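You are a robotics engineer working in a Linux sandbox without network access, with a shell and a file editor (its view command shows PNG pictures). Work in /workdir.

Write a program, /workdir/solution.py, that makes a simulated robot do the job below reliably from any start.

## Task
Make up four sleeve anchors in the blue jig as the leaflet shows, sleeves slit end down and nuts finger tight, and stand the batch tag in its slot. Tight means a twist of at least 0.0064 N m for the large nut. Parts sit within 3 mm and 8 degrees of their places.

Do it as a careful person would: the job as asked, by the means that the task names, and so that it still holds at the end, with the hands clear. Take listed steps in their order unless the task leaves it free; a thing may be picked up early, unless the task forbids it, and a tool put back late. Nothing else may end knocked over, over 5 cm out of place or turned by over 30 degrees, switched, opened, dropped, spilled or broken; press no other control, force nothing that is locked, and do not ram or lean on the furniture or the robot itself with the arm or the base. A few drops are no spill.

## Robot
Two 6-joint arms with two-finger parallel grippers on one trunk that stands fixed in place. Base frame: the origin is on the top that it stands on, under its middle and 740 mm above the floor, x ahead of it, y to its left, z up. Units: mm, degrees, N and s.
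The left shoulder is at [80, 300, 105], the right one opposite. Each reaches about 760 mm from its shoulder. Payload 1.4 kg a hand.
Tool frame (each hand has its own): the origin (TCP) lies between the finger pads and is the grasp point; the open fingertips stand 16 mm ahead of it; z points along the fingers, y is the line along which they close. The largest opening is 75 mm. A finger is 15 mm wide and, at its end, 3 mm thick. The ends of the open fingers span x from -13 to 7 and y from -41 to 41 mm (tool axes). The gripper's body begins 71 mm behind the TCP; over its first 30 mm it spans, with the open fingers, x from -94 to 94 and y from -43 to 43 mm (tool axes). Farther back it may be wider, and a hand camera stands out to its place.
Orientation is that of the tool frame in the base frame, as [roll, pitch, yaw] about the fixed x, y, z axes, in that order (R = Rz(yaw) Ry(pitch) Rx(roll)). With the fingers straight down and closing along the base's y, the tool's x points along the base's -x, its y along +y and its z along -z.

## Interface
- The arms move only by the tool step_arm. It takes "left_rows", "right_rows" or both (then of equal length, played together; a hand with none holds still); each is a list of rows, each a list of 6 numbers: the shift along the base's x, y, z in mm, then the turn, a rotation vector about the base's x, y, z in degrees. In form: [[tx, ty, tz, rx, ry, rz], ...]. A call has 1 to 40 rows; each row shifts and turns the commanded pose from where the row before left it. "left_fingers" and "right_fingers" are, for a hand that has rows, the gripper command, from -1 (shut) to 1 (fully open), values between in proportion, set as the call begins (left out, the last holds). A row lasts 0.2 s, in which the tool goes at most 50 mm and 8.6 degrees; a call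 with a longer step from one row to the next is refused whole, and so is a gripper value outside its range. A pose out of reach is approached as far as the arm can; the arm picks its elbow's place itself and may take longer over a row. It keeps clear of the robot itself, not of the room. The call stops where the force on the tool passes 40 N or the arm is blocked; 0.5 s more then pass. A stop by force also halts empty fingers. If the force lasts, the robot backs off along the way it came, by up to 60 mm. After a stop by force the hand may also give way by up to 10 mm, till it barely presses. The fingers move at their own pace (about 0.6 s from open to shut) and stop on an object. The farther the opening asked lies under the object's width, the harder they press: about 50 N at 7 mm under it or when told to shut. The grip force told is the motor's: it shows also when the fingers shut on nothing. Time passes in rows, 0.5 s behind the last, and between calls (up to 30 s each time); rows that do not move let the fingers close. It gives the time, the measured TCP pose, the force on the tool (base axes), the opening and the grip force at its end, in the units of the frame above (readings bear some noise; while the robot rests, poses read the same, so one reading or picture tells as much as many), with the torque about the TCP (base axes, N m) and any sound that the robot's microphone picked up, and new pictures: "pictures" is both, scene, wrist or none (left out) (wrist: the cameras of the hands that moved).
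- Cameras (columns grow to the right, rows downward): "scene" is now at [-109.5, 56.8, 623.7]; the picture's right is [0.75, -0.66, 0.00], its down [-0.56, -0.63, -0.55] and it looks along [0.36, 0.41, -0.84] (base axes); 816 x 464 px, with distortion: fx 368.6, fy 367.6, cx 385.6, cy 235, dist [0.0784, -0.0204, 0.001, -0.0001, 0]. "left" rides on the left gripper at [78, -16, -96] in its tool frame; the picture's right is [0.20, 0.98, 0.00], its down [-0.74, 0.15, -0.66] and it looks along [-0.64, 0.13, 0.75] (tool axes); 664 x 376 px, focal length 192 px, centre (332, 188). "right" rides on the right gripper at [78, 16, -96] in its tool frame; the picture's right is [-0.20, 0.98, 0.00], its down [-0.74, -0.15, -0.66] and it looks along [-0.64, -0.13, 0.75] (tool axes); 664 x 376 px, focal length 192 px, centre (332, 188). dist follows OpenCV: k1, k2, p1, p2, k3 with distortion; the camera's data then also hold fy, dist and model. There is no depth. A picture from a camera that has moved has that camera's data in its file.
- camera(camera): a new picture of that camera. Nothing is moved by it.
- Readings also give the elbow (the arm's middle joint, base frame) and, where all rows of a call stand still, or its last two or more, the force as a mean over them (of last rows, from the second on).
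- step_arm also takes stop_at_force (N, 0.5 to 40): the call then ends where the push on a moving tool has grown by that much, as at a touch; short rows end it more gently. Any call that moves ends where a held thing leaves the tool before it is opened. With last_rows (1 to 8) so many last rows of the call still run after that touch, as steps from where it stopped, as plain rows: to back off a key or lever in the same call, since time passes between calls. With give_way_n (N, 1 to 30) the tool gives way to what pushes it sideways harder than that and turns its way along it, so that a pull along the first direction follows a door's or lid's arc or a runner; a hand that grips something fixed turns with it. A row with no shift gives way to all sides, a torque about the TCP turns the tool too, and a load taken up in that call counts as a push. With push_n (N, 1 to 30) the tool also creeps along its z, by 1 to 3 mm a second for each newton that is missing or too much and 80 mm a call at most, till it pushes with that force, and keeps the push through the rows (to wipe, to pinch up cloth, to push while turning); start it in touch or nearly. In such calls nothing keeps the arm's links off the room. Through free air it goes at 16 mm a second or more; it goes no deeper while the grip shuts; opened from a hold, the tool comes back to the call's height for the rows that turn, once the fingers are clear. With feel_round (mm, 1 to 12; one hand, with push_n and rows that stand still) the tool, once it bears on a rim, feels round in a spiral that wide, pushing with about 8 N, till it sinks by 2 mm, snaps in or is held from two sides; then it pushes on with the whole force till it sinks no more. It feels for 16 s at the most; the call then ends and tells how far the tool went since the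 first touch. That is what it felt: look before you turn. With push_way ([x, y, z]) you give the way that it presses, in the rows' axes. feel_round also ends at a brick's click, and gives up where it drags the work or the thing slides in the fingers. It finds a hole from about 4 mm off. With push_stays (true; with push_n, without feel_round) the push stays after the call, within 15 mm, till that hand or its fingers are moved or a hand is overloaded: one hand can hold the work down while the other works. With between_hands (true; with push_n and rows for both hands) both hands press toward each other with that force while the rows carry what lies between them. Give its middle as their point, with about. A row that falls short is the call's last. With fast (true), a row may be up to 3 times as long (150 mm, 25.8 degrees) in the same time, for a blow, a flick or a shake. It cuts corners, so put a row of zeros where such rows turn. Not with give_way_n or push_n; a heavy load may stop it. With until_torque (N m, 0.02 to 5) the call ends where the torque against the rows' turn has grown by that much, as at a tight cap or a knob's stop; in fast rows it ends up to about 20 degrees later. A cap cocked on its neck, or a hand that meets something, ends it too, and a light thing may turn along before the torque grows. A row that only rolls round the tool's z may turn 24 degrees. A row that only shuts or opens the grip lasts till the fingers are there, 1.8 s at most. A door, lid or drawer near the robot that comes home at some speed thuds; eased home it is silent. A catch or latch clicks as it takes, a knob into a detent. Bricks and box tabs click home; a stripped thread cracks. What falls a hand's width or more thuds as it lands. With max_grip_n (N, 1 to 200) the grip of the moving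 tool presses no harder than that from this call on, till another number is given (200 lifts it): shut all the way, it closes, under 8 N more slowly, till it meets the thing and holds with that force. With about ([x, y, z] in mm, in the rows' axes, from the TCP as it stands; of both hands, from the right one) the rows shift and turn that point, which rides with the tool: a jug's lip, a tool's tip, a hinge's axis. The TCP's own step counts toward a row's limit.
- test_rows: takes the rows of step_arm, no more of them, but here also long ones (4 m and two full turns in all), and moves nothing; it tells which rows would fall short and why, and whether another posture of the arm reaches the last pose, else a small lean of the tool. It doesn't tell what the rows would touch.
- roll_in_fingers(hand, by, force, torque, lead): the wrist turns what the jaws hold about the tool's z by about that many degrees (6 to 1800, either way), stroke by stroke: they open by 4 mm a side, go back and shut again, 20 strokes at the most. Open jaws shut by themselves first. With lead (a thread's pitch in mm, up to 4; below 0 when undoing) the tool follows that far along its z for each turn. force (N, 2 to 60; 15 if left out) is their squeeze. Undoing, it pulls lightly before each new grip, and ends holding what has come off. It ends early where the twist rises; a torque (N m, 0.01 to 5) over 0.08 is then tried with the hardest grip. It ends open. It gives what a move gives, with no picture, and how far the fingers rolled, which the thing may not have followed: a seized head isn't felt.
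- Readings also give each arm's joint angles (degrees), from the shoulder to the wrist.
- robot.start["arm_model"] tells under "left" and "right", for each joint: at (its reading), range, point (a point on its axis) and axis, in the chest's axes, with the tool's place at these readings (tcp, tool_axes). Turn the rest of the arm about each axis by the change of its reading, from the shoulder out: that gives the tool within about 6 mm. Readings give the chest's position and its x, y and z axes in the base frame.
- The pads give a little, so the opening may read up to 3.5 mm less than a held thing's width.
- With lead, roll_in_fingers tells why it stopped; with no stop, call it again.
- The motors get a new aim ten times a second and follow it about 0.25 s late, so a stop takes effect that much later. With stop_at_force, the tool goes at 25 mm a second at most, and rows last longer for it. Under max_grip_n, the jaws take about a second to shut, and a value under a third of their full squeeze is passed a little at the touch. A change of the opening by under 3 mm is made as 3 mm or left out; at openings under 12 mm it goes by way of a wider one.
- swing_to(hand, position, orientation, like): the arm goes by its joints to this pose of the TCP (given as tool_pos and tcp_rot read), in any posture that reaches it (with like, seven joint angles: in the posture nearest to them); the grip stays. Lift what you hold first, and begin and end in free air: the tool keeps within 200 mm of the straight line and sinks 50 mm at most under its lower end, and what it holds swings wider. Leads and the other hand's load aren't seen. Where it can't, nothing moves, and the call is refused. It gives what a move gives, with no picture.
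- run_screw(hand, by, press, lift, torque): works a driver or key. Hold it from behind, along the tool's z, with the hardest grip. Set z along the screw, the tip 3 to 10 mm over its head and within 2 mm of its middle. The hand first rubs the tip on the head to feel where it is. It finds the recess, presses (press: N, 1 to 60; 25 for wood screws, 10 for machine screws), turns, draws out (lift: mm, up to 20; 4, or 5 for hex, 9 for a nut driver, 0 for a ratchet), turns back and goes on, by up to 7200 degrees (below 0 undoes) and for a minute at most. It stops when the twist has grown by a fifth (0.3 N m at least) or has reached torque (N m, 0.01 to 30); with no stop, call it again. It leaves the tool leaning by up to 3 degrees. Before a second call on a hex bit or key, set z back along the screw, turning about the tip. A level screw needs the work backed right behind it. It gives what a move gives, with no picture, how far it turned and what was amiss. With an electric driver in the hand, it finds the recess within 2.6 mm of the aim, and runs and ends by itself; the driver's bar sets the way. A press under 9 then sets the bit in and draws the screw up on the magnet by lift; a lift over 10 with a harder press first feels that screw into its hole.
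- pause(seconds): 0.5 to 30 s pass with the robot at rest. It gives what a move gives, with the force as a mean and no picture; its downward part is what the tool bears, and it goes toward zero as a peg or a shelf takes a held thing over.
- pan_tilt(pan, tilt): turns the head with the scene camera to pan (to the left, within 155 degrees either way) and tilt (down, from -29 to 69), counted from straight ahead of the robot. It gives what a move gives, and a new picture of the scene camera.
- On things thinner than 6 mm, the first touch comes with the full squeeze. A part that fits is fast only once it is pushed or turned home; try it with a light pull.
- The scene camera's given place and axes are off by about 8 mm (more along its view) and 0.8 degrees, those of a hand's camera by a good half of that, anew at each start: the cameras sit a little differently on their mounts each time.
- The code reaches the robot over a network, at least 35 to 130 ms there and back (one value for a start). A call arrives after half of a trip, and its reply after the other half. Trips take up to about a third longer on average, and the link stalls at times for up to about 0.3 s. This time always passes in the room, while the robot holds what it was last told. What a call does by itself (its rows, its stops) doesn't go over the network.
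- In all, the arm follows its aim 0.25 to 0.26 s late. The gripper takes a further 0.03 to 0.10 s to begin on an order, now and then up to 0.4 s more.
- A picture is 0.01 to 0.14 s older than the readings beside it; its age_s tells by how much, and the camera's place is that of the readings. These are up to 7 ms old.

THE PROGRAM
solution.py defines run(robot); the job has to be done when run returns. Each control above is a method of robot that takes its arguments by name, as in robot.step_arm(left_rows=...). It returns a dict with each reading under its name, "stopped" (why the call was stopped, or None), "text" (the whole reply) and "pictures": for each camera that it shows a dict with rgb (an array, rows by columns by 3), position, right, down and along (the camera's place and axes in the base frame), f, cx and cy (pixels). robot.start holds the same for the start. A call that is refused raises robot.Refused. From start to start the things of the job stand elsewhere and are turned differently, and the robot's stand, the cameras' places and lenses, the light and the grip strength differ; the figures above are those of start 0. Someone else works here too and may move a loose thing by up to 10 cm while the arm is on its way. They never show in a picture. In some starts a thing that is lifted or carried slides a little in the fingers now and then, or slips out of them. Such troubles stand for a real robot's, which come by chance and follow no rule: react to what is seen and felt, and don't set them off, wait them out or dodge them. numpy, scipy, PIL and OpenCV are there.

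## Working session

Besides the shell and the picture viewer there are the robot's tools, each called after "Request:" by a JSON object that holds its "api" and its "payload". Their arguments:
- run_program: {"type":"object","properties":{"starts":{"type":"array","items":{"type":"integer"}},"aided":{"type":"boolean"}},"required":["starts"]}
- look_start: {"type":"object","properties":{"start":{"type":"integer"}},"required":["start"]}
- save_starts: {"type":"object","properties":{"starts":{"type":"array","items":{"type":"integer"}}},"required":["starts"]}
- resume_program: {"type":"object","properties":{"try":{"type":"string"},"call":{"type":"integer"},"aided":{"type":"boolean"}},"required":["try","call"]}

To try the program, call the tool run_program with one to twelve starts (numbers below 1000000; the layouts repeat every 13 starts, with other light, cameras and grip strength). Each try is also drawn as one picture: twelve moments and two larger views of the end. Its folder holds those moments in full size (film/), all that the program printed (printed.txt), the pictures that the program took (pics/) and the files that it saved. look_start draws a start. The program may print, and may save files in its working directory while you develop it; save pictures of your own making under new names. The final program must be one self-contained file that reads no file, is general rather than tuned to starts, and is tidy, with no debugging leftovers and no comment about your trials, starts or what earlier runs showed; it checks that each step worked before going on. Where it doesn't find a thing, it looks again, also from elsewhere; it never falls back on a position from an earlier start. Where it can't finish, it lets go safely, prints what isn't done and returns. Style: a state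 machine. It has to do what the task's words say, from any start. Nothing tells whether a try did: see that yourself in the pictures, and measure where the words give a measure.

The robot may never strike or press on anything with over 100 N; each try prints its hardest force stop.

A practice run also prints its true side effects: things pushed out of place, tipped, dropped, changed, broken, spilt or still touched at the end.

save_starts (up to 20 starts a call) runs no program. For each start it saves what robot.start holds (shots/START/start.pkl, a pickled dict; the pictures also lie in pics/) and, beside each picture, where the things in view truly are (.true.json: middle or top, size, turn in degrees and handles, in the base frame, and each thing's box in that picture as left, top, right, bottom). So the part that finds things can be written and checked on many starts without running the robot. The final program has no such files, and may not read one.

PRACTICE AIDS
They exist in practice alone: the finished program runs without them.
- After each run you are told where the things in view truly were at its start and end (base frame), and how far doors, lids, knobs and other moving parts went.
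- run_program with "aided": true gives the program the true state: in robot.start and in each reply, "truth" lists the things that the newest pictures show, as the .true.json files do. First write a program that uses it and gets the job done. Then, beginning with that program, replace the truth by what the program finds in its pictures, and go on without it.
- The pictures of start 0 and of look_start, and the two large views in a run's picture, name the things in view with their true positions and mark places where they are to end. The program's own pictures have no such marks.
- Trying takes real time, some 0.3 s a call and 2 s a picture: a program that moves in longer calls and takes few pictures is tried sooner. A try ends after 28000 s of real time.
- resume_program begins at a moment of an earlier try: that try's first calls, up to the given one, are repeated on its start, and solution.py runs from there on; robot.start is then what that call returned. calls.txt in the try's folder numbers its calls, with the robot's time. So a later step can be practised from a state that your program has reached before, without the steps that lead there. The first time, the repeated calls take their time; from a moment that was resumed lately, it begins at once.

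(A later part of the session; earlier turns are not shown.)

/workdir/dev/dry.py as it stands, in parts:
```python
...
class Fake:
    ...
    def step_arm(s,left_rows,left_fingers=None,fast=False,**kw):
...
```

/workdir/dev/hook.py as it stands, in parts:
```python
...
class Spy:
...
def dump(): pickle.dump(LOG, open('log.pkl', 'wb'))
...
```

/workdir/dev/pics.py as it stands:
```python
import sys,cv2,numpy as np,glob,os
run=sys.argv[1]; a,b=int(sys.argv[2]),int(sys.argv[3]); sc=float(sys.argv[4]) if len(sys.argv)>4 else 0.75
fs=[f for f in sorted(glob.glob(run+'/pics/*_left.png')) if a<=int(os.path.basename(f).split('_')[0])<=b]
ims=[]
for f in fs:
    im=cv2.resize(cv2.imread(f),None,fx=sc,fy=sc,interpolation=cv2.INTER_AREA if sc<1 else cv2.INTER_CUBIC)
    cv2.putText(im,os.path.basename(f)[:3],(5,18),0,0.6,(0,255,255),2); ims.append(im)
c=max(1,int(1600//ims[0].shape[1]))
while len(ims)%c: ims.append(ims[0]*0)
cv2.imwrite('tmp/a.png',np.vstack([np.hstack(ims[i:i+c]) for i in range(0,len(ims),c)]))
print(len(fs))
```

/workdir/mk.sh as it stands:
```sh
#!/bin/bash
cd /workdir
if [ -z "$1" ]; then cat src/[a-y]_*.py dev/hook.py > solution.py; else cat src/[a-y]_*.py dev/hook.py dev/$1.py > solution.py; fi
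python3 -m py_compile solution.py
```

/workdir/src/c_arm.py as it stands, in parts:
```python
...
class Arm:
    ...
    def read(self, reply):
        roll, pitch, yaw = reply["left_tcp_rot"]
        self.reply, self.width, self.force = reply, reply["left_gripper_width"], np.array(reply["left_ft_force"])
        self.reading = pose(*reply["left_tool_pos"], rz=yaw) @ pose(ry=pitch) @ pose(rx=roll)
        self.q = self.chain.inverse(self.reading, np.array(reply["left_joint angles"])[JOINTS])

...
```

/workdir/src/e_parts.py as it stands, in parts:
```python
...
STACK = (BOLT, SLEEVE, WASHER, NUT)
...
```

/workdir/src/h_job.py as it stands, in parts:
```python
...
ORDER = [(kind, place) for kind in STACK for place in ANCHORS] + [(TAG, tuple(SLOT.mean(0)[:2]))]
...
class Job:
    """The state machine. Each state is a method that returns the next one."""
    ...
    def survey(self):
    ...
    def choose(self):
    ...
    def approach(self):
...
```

```bash
cd /workdir && for d in runs/02[1-9]* runs/03[0-2]*; do n=$(grep -cE "^MISSING" $d/dev.txt); [ "$n" != 0 ] && echo "$d missing=$n DROP=$(grep -c '^DROP ' $d/dev.txt) giveup=$(grep -c GIVEUP $d/dev.txt) search=$(grep -c '^SEARCH' $d/dev.txt) examine=$(grep -c 'examine' $d/dev.txt) fell=$(grep -c 'FELL' $d/dev.txt)"; done; grep -h GIVEUP runs/02[3-9]*/dev.txt runs/03[0-2]*/dev.txt | sort | uniq -c
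```

```text
runs/025_start39 missing=7 DROP=9 giveup=5 search=7 examine=11 fell=0
runs/025_start43 missing=3 DROP=2 giveup=2 search=3 examine=4 fell=0
runs/025_start45 missing=13 DROP=3 giveup=4 search=12 examine=13 fell=0
runs/025_start49 missing=16 DROP=4 giveup=4 search=15 examine=18 fell=0
runs/027_start53 missing=1 DROP=0 giveup=0 search=1 examine=1 fell=0
runs/028_start39 missing=6 DROP=3 giveup=3 search=6 examine=14 fell=2
runs/028_start43 missing=16 DROP=9 giveup=7 search=15 examine=14 fell=1
runs/028_start49 missing=33 DROP=7 giveup=2 search=31 examine=28 fell=3
runs/028_start55 missing=8 DROP=9 giveup=5 search=8 examine=10 fell=2
runs/028_start57 missing=14 DROP=9 giveup=3 search=14 examine=17 fell=2
runs/028_start59 missing=9 DROP=9 giveup=5 search=9 examine=12 fell=1
runs/029_start24 missing=1 DROP=0 giveup=0 search=1 examine=1 fell=0
runs/029_start4 missing=1 DROP=0 giveup=0 search=1 examine=1 fell=0
runs/030_start35 missing=1 DROP=0 giveup=0 search=1 examine=1 fell=0
runs/031_start65 missing=3 DROP=0 giveup=0 search=3 examine=3 fell=0
runs/031_start68 missing=1 DROP=0 giveup=1 search=1 examine=5 fell=0
runs/032_start77 missing=1 DROP=0 giveup=0 search=1 examine=1 fell=0
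      1 GIVEUP a bolt has gone astray and was not found
      2 GIVEUP a nut has gone astray and was not found
      3 GIVEUP a sleeve has gone astray and was not found
      2 GIVEUP a tag has gone astray and was not found
      2 GIVEUP a washer has gone astray and was not found
      4 GIVEUP no tag is left
      2 GIVEUP the bolt could not be fitted
      9 GIVEUP the bolt is out of reach
      2 GIVEUP the nut could not be fitted
      3 GIVEUP the nut is out of reach
      2 GIVEUP the sleeve could not be fitted
      6 GIVEUP the sleeve is out of reach
      1 GIVEUP the tag could not be fitted
      1 GIVEUP the tag is out of reach
      1 GIVEUP the washer is out of reach
```

```bash
cd /workdir && for r in 027_start53 029_start24 029_start4 030_start35 031_start65 031_start68 032_start77; do echo == $r; grep -E -B3 "^MISSING" runs/$r/dev.txt | grep -v "^      \." | cut -c1-170; grep -E "DROPPED|likeliest|examine|truth|FELL|BAD|GIVEUP" runs/$r/dev.txt | cut -c1-200; done; grep -l DROPPED runs/0{0,1}*/dev.txt runs/02[01]*/dev.txt; cat dev/x0.py | head -40
```

```text
== 027_start53
  [417] nut above: h94 board 67/129 shift [-0.18  0.45 -0.42]
    locate 0.30/75 [-0.16  0.28 -0.14 -0.02 -0.    9.95] ('TRUTH', [185.0, 613.0, 19.0], 132.0, 0)
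MISSING nut (0, 28) t 629.30
    likeliest [188.9  610.82  17.65] 8.40 1.01
    examine [188.31 609.96  19.36] axis [-0.  0.  1.] settled True support 0.35 ['0.66/72', '0.56/73', '0.24/72']
    truth [([185.0, 613.0, 19.0], 132.0, 0)]
== 029_start24
  [801] nut around: h89 board 91/66 shift [-0.17  0.02 -0.01]
    locate 0.07/76 [  0.14   0.02   0.06  -0.     0.01 -15.01] 
MISSING nut (0, 84) t 1096.00
    likeliest [262.73 638.45  19.01] 0.00 0.22
    truth []
    likeliest [132.22 630.35  18.82] 0.92 1.62
    examine [131.66 629.89  19.44] axis [-0.  0.  1.] settled True support 0.39 ['0.67/72', '0.73/72', '0.72/72']
    truth []
== 029_start4
  [1117] nut above: h97 board 88/108 shift [ 0.13 -0.09 -0.03]
    locate 0.01/75 [ 0.   -0.01  0.   -0.    0.    5.02] 
MISSING nut (0, 84) t 1195.10
    likeliest [253.87 466.43  17.76] 6.40 1.17
    examine [253.91 466.98  18.94] axis [ 0. -0.  1.] settled True support 0.42 ['0.42/73', '0.63/73', '0.52/73']
    truth [([268.0, 463.0, 19.0], 100.0, 0)]
== 030_start35
  [528] nut above: h95 board 81/107 shift [-0.25  0.3  -0.61]
    locate 0.01/75 [ 0.    0.01 -0.   -0.    0.   10.  ] ('TRUTH', [284.0, 638.0, 19.0], 136.0, 0)
MISSING nut (0, 84) t 762.70
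    likeliest [287.68 631.46  19.01] 0.00 1.52
    examine [286.27 631.69  19.39] axis [ 0. -0.  1.] settled True support 0.60 ['0.52/71', '0.49/71', '0.49/71']
    truth [([284.0, 638.0, 19.0], 136.0, 0)]
== 031_start65
  [462] nut above: h97 board 85/131 shift [-0.29  0.19 -0.17]
    locate 0.01/75 [-0.01  0.   -0.    0.    0.   15.  ] 
MISSING nut (0, -28) t 696.10
--
  [481] nut around: h74 board 62/157 shift [-0.24  0.21 -0.21]
    locate 0.25/76 [ -0.52   0.48   0.01   0.    -0.01 -19.82] ('TRUTH', [97.0, 622.0, 19.0], 123.0, 0)
MISSING nut (0, -28) t 736.70
--
  [500] nut around: h72 board 64/157 shift [0.01 0.04 0.03]
    locate 0.23/74 [-0.46  0.62 -0.03 -0.    0.   10.09] ('TRUTH', [97.0, 622.0, 19.0], 123.0, 0)
MISSING nut (0, -28) t 778.30
    likeliest [ 85.31 623.49  16.7 ] 3.70 0.81
    examine [ 85.94 621.77  19.67] axis [-0.  0.  1.] settled True support 0.27 ['0.58/76', '0.40/78', '0.50/76']
    truth [([97.0, 622.0, 19.0], 123.0, 0)]
    likeliest [ 86.37 623.16  17.08] 4.60 1.69
    examine [ 85.81 621.72  19.46] axis [0. 0. 1.] settled True support 0.23 ['0.60/71', '0.36/77', '0.49/76']
    truth [([97.0, 622.0, 19.0], 123.0, 0)]
    likeliest [ 86.24 622.97  16.95] 2.75 1.72
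    examine [ 86.08 621.39  19.49] axis [-0.  0.  1.] settled True support 0.25 ['0.56/71', '0.38/77', '0.49/74']
    truth [([97.0, 622.0, 19.0], 123.0, 0)]
== 031_start68
DROPPED stopped in row 20 (left hand): the held thing left the tool; the commanded pose is now the measured one
LOST sleeve (0, -28) t 292.30
MISSING sleeve (0, -28) t 293.60
DROPPED stopped in row 20 (left hand): the held thing left the tool; the commanded pose is now the measured one
    likeliest [267.6  116.61  54.45] 29.44 0.98
    examine [276.43  97.31  42.06] axis [ 0.12  0.99 -0.  ] settled True support 0.08 ['0.27/104', '0.21/94', '0.20/89']
    truth []
    likeliest [273.85  84.16  38.94] 90.01 0.46
    examine [269.6   94.35  41.87] axis [0.01 1.   0.  ] settled True support 0.07 ['0.22/103', '0.18/94', '0.07/76']
    truth [([264.0, 64.0, 46.0], 94.0, 0)]
    likeliest [160.56 106.    44.57] 85.46 0.29
    truth []
    likeliest [103.3  587.88  27.12] 77.90 0.53
    examine [ 99.5  598.68  22.2 ] axis [0.04 1.   0.  ] settled True support 0.16 ['0.04/94', '0.17/90', '0.06/94']
    truth []
    likeliest [260.7   93.12  58.61] 57.44 0.54
    examine [234.07  77.51  41.32] axis [-0.93 -0.36  0.  ] settled True support 0.06 ['0.33/90', '0.15/86', '0.14/104']
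    truth [([264.0, 64.0, 46.0], 94.0, 0)]
    likeliest [ 97.24 553.    36.21] 61.38 0.49
    examine [151.98 542.67  21.86] axis [-0.99  0.17 -0.  ] settled True support 0.09 ['0.17/56', '0.12/88', '0.20/93']
    truth []
GIVEUP a sleeve has gone astray and was not found
== 032_start77
    BAD WIDTH 0.00
MISSING nut (0, 84) t 739.10
    BAD WIDTH 0.00
    likeliest [320.87 532.06  16.91] 0.12 0.16
    truth []
    likeliest [227.61 517.83  16.71] 0.65 0.74
    examine [227.23 517.    19.11] axis [ 0. -0.  1.] settled True support 0.52 ['0.67/73', '0.65/73', '0.67/73']
    truth [([221.0, 515.0, 19.0], 128.0, 0)]
runs/019_start4/dev.txt

BODY=[Box([-95,-75,-100],[10,75,-66])]
class Dev:
    def __init__(s,robot):
        s.robot=robot; s.arm=Arm(robot); s.W=World(s.arm); s.ch=s.arm.chain
        s.stock={k:[0,1,2,3] for k in ('bolt','sleeve','washer','nut')}; s.made=[]; s.held=None
    def shapes(s,n):
        if n=='rack': return BLOCKS[n]+[Rod(HOLES[i],30,6,34,107) for i in s.stock['bolt']]+[Rod(HOLES[i],-30,8,34,84) for i in s.stock['sleeve']]
        if n=='board': return BLOCKS[n]+[Rod(PEGS[i],-28,12,23,25.5,'top') for i in s.stock['washer']]
        return BLOCKS[n]+[Rod(0,HOLES[i],9,35,108,'') for i in s.made]
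    def look(s,tag,find=()):
        W=s.W; r=s.arm.reply
        if 'left' not in r['pictures']: s.arm.follow([],rest=1,pictures='wrist'); r=s.arm.reply
        pic=Picture(r['pictures']['left']); W.moved(); t=f'  [{s.robot.n}] {tag}:'; before=W.tool()
        if s.held is None and s.arm.width>25: f=W.see_fingers(pic); t+=f' h{f.score*100:.0f}'
        pic.cover(W.fingers()+BODY,W.view('hand',W.x),3)
        if s.held is not None: pic.cover(s.held[0],W.view('hand',W.x)@s.held[1],5)
        for n in BLOCKS:
            if n in W.found: f=W.track(pic,n,s.shapes(n)); t+=f' {n[0]}{f.score*100:.0f}/{f.count}' if f.count>=60 else ''
            elif n in find: f=W.find(pic,n,s.shapes(n)); t+=f' FIND {n} {f.score*100:.0f}/{f.count}' if f else ' none'
        note(t,'shift',six(W.tool()@inv(pose(*before[:3,3]))@inv(pose(0,0,0)@before@inv(pose(*before[:3,3]))))[3:],W.tool()[:3,3]-before[:3,3])
        keep(tag=tag,command=s.arm.command,sag=s.arm.sag,x=W.x,P=W.P,held=None if s.held is None else s.held[1]); return pic
    def q(s,T):
        near=s.ch.rest.copy(); near[0]=-heading(T[:2,3]-s.ch.foot); near[1:4]=(10,100,60); near[5]=wrap(heading(-T[:2,0])+near[0])
        q=s.W.joints(T,near)
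        if s.ch.margin(q)<0.5: note('   !! margin',s.ch.margin(q),q,T[:3,3])
        return q
    def polar(s,r,a,z,lean=0,yaw=0):
        return hand_pose([*(s.ch.foot+r*np.array([np.cos(np.radians(a)),np.sin(np.radians(a))])),z],a+yaw,lean)
    def status(s,tag,T=None,point=(0,0,0)):
        r=s.arm.reply; now=s.W.tool()
        note(f'   {s.robot.n} {tag} at',apply(now,point),'err' ,None if T is None else apply(now,point)-apply(T,point),'F',r['left_ft_force'],'w',r['left_gripper_width'],r['left_finger_force'],r['stopped'] or '',[l for l in r['text'].split('\n') if 'reach' in l or 'sound' in l or 'heard' in l] or '')
    def swing(s,T,**kw):
        ok=s.arm.swing(s.q(T),**kw)
        if not ok: s.status('swing stopped',T)
    def slide(s,T,step=12,**kw):
        now=s.W.tool(); d=T[:3,3]-now[:3,3]; w=turn_of(T@inv(now)); n=int(min(38,max(norm(d)/step,norm(w)/5)+1)); q=s.arm.q; path=[]
        for k in range(1,n+1):
            X=pose(0,0,0,*w*k/n)@now; X[:3,3]=now[:3,3]+d*k/n; q=s.W.joints(X,q); path.append(q)
        ok=s.arm.follow(path,**kw)
```

```bash
cd /workdir && cat > dev/x12.py <<'P'

# resume a try at a moment of trouble: (run with the start's log, steps done, state)
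CASES={'103':('034_start103',1),'100':('034_start100',13)}
Job.check_nut = Job.advance
def run(robot):
    name=open('/workdir/dev/case.txt').read().split()[0]; src,done=CASES[name]
    first=pickle.load(open(f'/workdir/runs/{src}/log.pkl','rb'))[0]['reply']
    r=robot.step_arm(left_rows=[[0]*6]*4,left_fingers=1,pictures='wrist')
    robot.start=dict(r,**{k:first[k] for k in ('arm_model','chest position')})
    robot=Spy(robot); J=Job(robot)
    try:
        for kind,place in ORDER[:done]: J.stock.fitted[kind.name].append(place)
        for kind in STACK:
            if len(J.stock.fitted[kind.name])==4: J.stock.kept[kind.name]=[]
        J.survey(); J.todo=ORDER[done:done+1]; kind=J.todo[0][0]
        for _ in J.stock.fitted[kind.name]:
            J.choose(); J.stock.kept[kind.name].remove(J.spot)
        J.choose(); J.approach(); J.survey=J.missing
        J.run()
    finally: dump()
P
echo 103 > dev/case.txt; ./mk.sh x12; python3 dev/pics.py runs/033_start103 69 96 0.6
```

```text
13
```

Request:
{"api": "resume_program", "payload": {"try": "033_start103", "call": 55, "aided": true}}

```text
start 103: the program ran to its end; ended at 305 s after 54 calls; force stops 0; side effects: none; picture: runs/035_start103/film.png
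truly, at the start (base frame, mm): long anchor bolt middle [349.0, 44.0, 58.0], turned 106.0 degrees; long slit sleeve middle [366.0, -14.0, 46.0], turned 116.0 degrees; large washer middle [325.0, 533.0, 24.0], turned 113.0 degrees; long anchor bolt middle [296.0, 28.0, 58.0], turned 106.0 degrees; long slit sleeve middle [312.0, -29.0, 46.0], turned 81.0 degrees; large washer middle [274.0, 511.0, 24.0], turned 113.0 degrees; long anchor bolt middle [242.0, 13.0, 58.0], turned 106.0 degrees; long slit sleeve middle [258.0, -45.0, 46.0], turned 141.0 degrees; large washer middle [222.0, 489.0, 24.0], turned 113.0 degrees; long anchor bolt middle [188.0, -2.0, 58.0], turned 106.0 degrees; long slit sleeve middle [204.0, -60.0, 46.0], turned 106.0 degrees; large washer middle [171.0, 467.0, 24.0], turned 113.0 degrees; batch tag middle [106.0, 470.0, 42.0], turned 113.0 degrees; large nut middle [303.0, 584.0, 19.0], turned 113.0 degrees; large nut middle [252.0, 562.0, 19.0], turned 126.0 degrees; large nut middle [200.0, 540.0, 19.0], turned 139.0 degrees
truly, at the end (base frame, mm): long anchor bolt middle [349.0, 44.0, 58.0], turned 106.0 degrees; long slit sleeve middle [366.0, -14.0, 46.0], turned 116.0 degrees; large washer middle [325.0, 533.0, 24.0], turned 113.0 degrees; long anchor bolt middle [296.0, 28.0, 58.0], turned 106.0 degrees; long slit sleeve middle [312.0, -29.0, 46.0], turned 81.0 degrees; large washer middle [274.0, 511.0, 24.0], turned 113.0 degrees; long anchor bolt middle [235.0, 17.0, 59.0], turned 117.0 degrees; long slit sleeve middle [258.0, -45.0, 46.0], turned 141.0 degrees; long anchor bolt middle [214.0, 238.0, 58.0], turned -167.0 degrees; long slit sleeve middle [204.0, -60.0, 46.0], turned 106.0 degrees; batch tag middle [106.0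, 470.0, 42.0], turned 113.0 degrees; large nut middle [303.0, 584.0, 19.0], turned 113.0 degrees; large nut middle [252.0, 562.0, 19.0], turned 126.0 degrees; large nut middle [149.0, 518.0, 19.0], turned 152.0 degrees; red box middle [215.0, -380.0, 21.0], turned -176.0 degrees; counter tray right inner wall middle [215.0, -506.0, 2.0], turned to 0.0 degrees (shut 90.0, open 0.0)
truly, parts that move: counter tray right inner wall turns from 90 (shut) to 0 (open) degrees: 0 at the start, 0 to 0 on the way, 0 at the end
Stopping: a bolt has gone astray and was not found.
Not done: the bolt at -28 mm along the jig.
```

View /workdir/tmp/a.png

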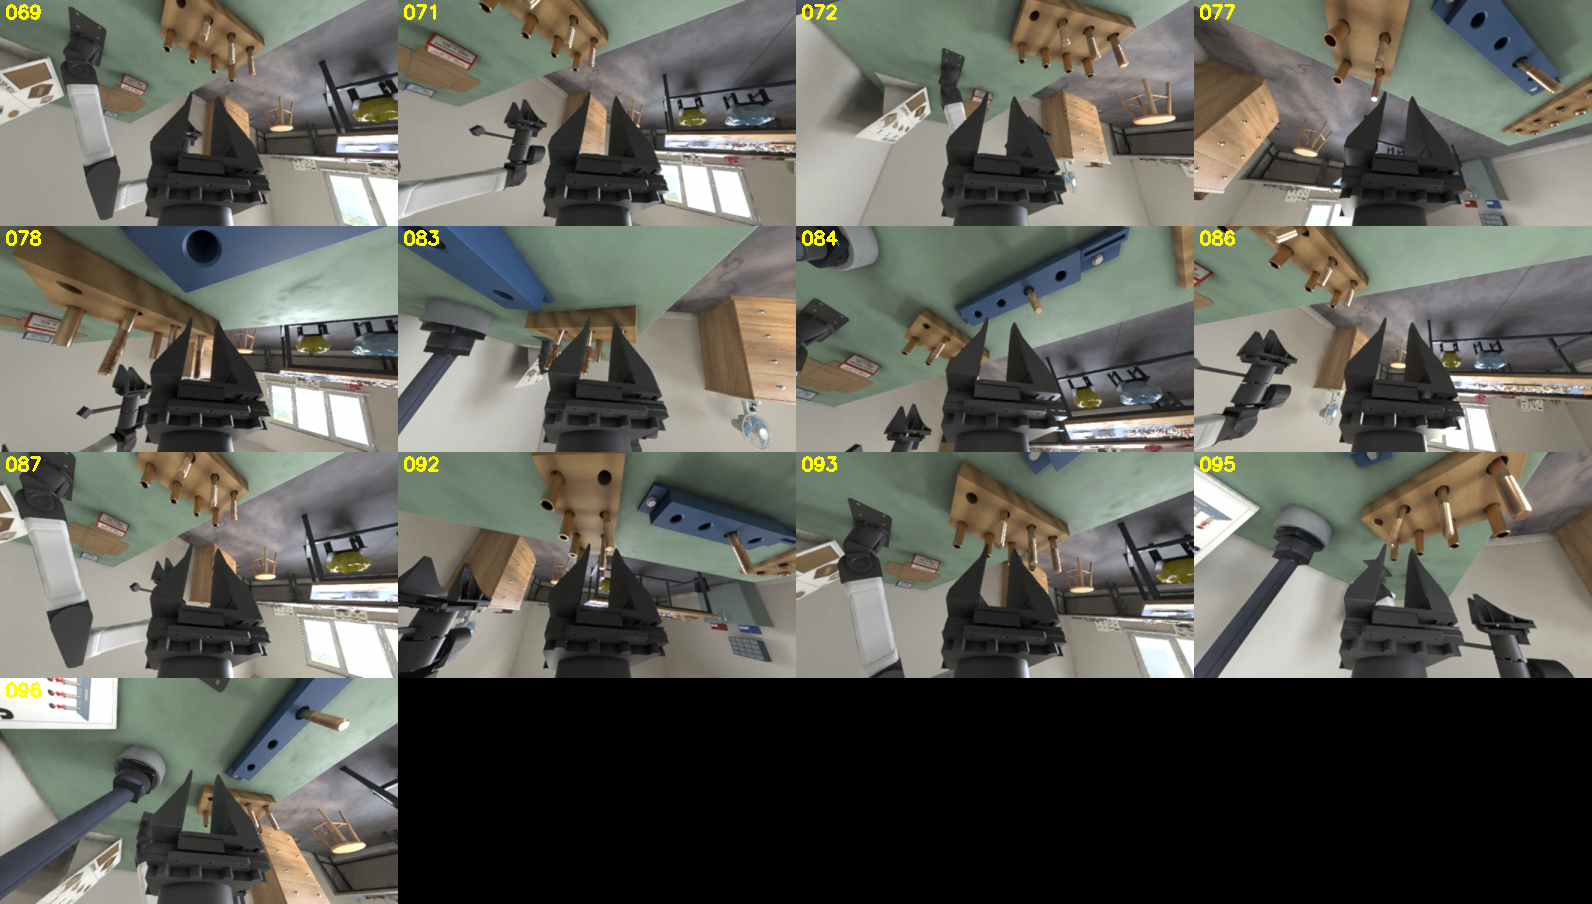

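```bash
cd /workdir && grep -v "^      \." runs/035_start103/dev.txt | cut -c1-200 | tail -70; echo 100 > dev/case.txt
```

```text
  [17] sight: h97 shift [ 0.01 -0.   -0.01]
    travel legs 1 gap 22.55
  [18] sight: h94 shift [ 0.    0.   -0.01]
    examine [321.21 -25.46  40.81] axis [-0.96 -0.29 -0.  ] settled True support 0.12 ['0.26/99', '0.17/111', '0.18/116']
    truth []
    travel legs 1 gap 16.34
  [19] sight: h92 shift [ 0.01  0.   -0.  ]
    travel legs 1 gap 50.35
  [20] sight: h91 shift [ 0.01  0.   -0.  ]
    travel legs 1 gap 99.00
  [21] sight: h86 shift [0.01 0.   0.  ]
    likeliest [335.7  -20.99  40.03] 91.78 0.49
    travel legs 1 gap 24.95
  [25] sight: h91 shift [ 0.    0.01 -0.01]
    travel legs 1 gap 22.17
  [26] sight: h89 shift [-0.    0.01  0.01]
    travel legs 1 gap 22.60
  [27] sight: h96 shift [ 0.    0.   -0.01]
    examine [335.18 -22.61  41.29] axis [ 0.97  0.25 -0.  ] settled True support 0.07 ['0.19/110', '0.10/114', '0.22/110']
    truth []
    travel legs 1 gap 19.70
  [28] sight: h92 shift [ 0.01 -0.01 -0.01]
    travel legs 1 gap 99.00
  [29] sight: h94 shift [ 0.01 -0.01 -0.01]
    travel legs 1 gap 99.00
  [30] sight: h77 shift [0. 0. 0.]
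    likeliest [303.57 -32.67  38.16] 90.01 0.48
    travel legs 1 gap 26.44
  [34] sight: h77 shift [0. 0. 0.]
    travel legs 1 gap 22.09
  [35] sight: h95 shift [ 0.01  0.   -0.  ]
    travel legs 1 gap 21.71
  [36] sight: h91 shift [-0.    0.01 -0.  ]
    examine [308.21 -29.41  40.43] axis [0.96 0.28 0.  ] settled True support 0.07 ['0.31/110', '0.18/114', '0.09/110']
    truth []
    travel legs 2 gap 29.35
  [38] sight: h97 shift [ 0.    0.01 -0.  ]
    travel legs 1 gap 58.39
  [39] sight: h78 shift [ 0.    0.   -0.01]
    travel legs 1 gap 99.00
  [40] sight: h70 shift [0. 0. 0.]
    likeliest [282.69 477.57  11.08] 87.86 0.48
    travel legs 1 gap 43.91
  [44] sight: h91 shift [-0.01  0.    0.  ]
    travel legs 1 gap 31.01
  [45] sight: h87 shift [ 0.    0.01 -0.01]
    travel legs 1 gap 23.87
  [46] sight: h83 shift [ 0.01  0.   -0.01]
    examine [295.19 486.93  32.6 ] axis [-0.84  0.46 -0.3 ] settled False support 0.07 ['0.21/92', '0.15/84', '0.10/99']
    truth []
    travel legs 1 gap 28.63
  [47] sight: h98 shift [-0.  0. -0.]
    travel legs 1 gap 99.00
  [48] sight: h77 shift [0. 0. 0.]
    travel legs 1 gap 99.00
  [49] sight: h62 shift [0. 0. 0.]
    likeliest [103.94 375.18  46.73] 26.70 0.15
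    truth []
    travel legs 1 gap 71.45
  [50] sight: h98 shift [-0.  0. -0.]
    travel legs 1 gap 78.03
  [51] sight: h92 shift [-0.01  0.01 -0.  ]
    travel legs 1 gap 99.00
  [52] sight: h94 shift [-0.    0.01 -0.01]
    likeliest [207.97 565.34  18.07] 89.89 0.25
    truth []
GIVEUP a bolt has gone astray and was not found
FINISH bolt (0, -28) t 297.10
    travel legs 1 gap 99.00
  [53] end: h94 jig 0/0 shift [ 0.  0. -0.]
```

Request:
{"api": "resume_program", "payload": {"try": "033_start100", "call": 604, "aided": true}}

```text
start 100: the program ran to its end; ended at 1127 s after 61 calls; force stops 0; side effects: none; picture: runs/036_start100/film.png
truly, at the start (base frame, mm): long anchor bolt middle [315.0, 175.0, 58.0], turned 125.0 degrees; long slit sleeve middle [349.0, 126.0, 46.0], turned 135.0 degrees; large washer middle [315.0, 630.0, 24.0], turned 122.0 degrees; long anchor bolt middle [269.0, 143.0, 58.0], turned 125.0 degrees; long slit sleeve middle [303.0, 94.0, 46.0], turned 100.0 degrees; large washer middle [268.0, 601.0, 24.0], turned 122.0 degrees; long anchor bolt middle [222.0, 112.0, 58.0], turned 125.0 degrees; long slit sleeve middle [256.0, 62.0, 46.0], turned 160.0 degrees; large washer middle [220.0, 571.0, 24.0], turned 122.0 degrees; long anchor bolt middle [176.0, 80.0, 58.0], turned 125.0 degrees; long slit sleeve middle [210.0, 30.0, 46.0], turned 125.0 degrees; large washer middle [172.0, 542.0, 24.0], turned 122.0 degrees; batch tag middle [108.0, 535.0, 42.0], turned 122.0 degrees; large nut middle [286.0, 678.0, 19.0], turned 122.0 degrees; large nut middle [238.0, 648.0, 19.0], turned 135.0 degrees; large nut middle [190.0, 619.0, 19.0], turned 148.0 degrees
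truly, at the end (base frame, mm): long anchor bolt middle [215.0, 226.0, 58.0], turned 161.0 degrees; long slit sleeve middle [215.0, 226.0, 56.0], turned -179.0 degrees; large washer middle [215.0, 226.0, 96.0], turned 41.0 degrees; long slit sleeve middle [215.0, 394.0, 57.0], turned 124.0 degrees; large washer middle [216.0, 394.0, 96.0], turned 97.0 degrees; long anchor bolt middle [215.0, 338.0, 58.0], turned 38.0 degrees; long slit sleeve middle [215.0, 338.0, 57.0], turned 165.0 degrees; large washer middle [215.0, 282.0, 96.0], turned 58.0 degrees; long anchor bolt middle [215.0, 282.0, 58.0], turned -138.0 degrees; long slit sleeve middle [215.0, 282.0, 56.0], turned -140.0 degrees; large washer middle [215.0, 338.0, 96.0], turned 84.0 degrees; batch tag middle [108.0, 535.0, 42.0], turned 122.0 degrees; large nut middle [238.0, 648.0, 19.0], turned 135.0 degrees; large nut middle [215.0, 338.0, 103.0], turned -168.0 degrees; red box middle [215.0, -280.0, 21.0], turned -176.0 degrees; counter tray right front ear middle [307.0, -474.0, 2.0], turned to 0.0 degrees (shut 90.0, open 0.0)
truly, parts that move: counter tray right front ear turns from 90 (shut) to 0 (open) degrees: 0 at the start, 0 to 0 on the way, 0 at the end
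Stopping: a nut has gone astray and was not found.
Not done: the nut at -28 mm along the jig.
```

```bash
cd /workdir && grep -E "likeliest|examine|truth|FELL" runs/035_start103/dev.txt | cut -c1-200 | head -4; echo; grep -E "likeliest|examine|truth|FELL" runs/036_start100/dev.txt | cut -c1-200; cat src/g_search.py | sed -n 1,20p; ls dev/t4*.py; head -40 dev/t41.py
```

```text
    likeliest [310.84 -18.12  52.19] 79.54 0.49
    examine [321.21 -25.46  40.81] axis [-0.96 -0.29 -0.  ] settled True support 0.12 ['0.26/99', '0.17/111', '0.18/116']
    truth []
    likeliest [335.7  -20.99  40.03] 91.78 0.49

    likeliest [305.3  622.18  16.11] 0.50 0.41
    examine [310.34 617.41  18.5 ] axis [-0. -0.  1.] settled True support 0.06 ['0.16/70', '0.19/68', '0.15/68']
    truth []
    likeliest [299.2  603.32  21.13] 43.51 0.61
    examine [259.51 591.59  18.48] axis [0. 0. 1.] settled True support 0.05 ['0.16/72', '0.12/74', '0.18/76']
    truth []
    likeliest [116.02 561.62  19.22] 0.69 0.60
    examine [116.73 559.76  19.92] axis [-0.  0.  1.] settled True support 0.33 ['0.46/75', '0.32/77', '0.29/77']
    truth [([114.0, 567.0, 19.0], 151.0, 0)]
    likeliest [275.06 625.18  17.6 ] 34.82 0.88
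    examine [276.15 662.73  19.36] axis [-0. -0.  1.] settled True support 0.05 ['0.21/62', '0.16/64', '0.20/72']
    truth [([238.0, 648.0, 19.0], 135.0, 0)]
    likeliest [293.74  92.64  41.64] 0.05 0.20
    truth []
    likeliest [316.45 147.09  42.42] 45.28 0.86
    examine [339.61 129.58  47.17] axis [-0.04 -0.16  0.99] settled False support -0.00 ['0.15/71', '0.14/58', '0.29/65']
    truth []


# ---------------------------------------------------------------- stray parts

def halves(radius, z):
    points, along = circle(0, 0, z, radius, 10)
    return [(points[k:k + 5], along[k:k + 5]) for k in (0, 5)]


# What a stray part is looked for by, about its middle and with x towards the camera: groups of edges that must
# all be seen, and points that have its colour.
SKETCHES = {
    "bolt": ([line([0, y, -50], [0, y, 50], 10) for y in (5.8, -5.8)], line([0, 0, -50], [0, 0, 50], 6)[0]),
    "sleeve": ([line([0, y, -38], [0, y, 38], 10) for y in (8, -8)], line([0, 0, -36], [0, 0, 36], 6)[0]),
    "washer": (halves(11.9, 1) + [circle(0, 0, 1, 6.6, 10)], circle(0, 0, 1, 9.2, 6)[0]),
    "nut": ([circle(0, 0, 5, 5.8, 10), circle(0, 0, 4, 10, 10)], circle(0, 0, 5, 8, 6)[0]),
    "tag": ([line([-25, 0, z], [25, 0, z], 5) for z in (28, -28)] + [line([x, 0, -28], [x, 0, 28], 5) for x in (25, -25)],
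            np.array([[x, 0, z] for x in (-21, 0, 21) for z in (-24, 24)], float))}


dev/t4.py
dev/t40.py
dev/t41.py
dev/t42.py
exec(open('/workdir/dev/lib.py').read())
import glob,os
for name in sys.argv[1:]:
    R=Run(name)
    for n in R.looks('nut h'):
        W,pic,d=R.world(n)
        if d['kind']!='nut': continue
        tool=W.view('hand',W.x); pic.cover(W.fingers()+HOUSING_IN_VIEW,tool,1); pic.cover([NUT.bulk],tool@d['held'],1)
        nut=W.tool()@d['held']; J=W.place('jig'); loc=(inv(J)@nut)[:3,3]; y=min(HOLES,key=lambda h:abs(h-loc[1]))
        view=W.view('jig',W.x); around=[Rod(0,0,6,-95,13,'')]
        fit=best_fit(pic,[*WASHER.outline,*around],[view@pose(0,y,95+z) for z in (0,)],spread_about(0,(1.5,1.5,0.3),(0.4,0.4,0.1)))
        seen=inv(view)@fit.pose
        free=best_fit(pic,[*WASHER.outline,*around],[view@pose(0,y,95+z) for z in np.arange(-12,12,1.5)],spread_about(0,(0.7,0.7,0.6),(0.4,0.4,0.1)))
        tr=R.by[n]['reply'].get('truth',[]); ax=apply(J,[0,y,0])
        def near(nm,p): 
            ts=[t for t in tr if t['name']==nm]; t=min(ts,key=lambda t:norm(np.array(t['centre'])-p),default=None); return None if t is None else np.array(t['centre'])
        tn=near('large nut',nut[:3,3]+[0,0,5]); tw=near('large washer',ax+[0,0,96])
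        err=None if tn is None or tw is None else (tw-tn)[:2]-(ax-nut[:3,3])[:2]
        print(name,n,d['tag'],f'{fit.score:.2f}/{fit.count}','meas',(apply(J,seen[:3,3])-ax)[:2].round(1),'true',None if err is None else err.round(1),'free z',round((inv(view)@free.pose)[2,3]-95,1),f'{free.score:.2f}/{free.count}')
```

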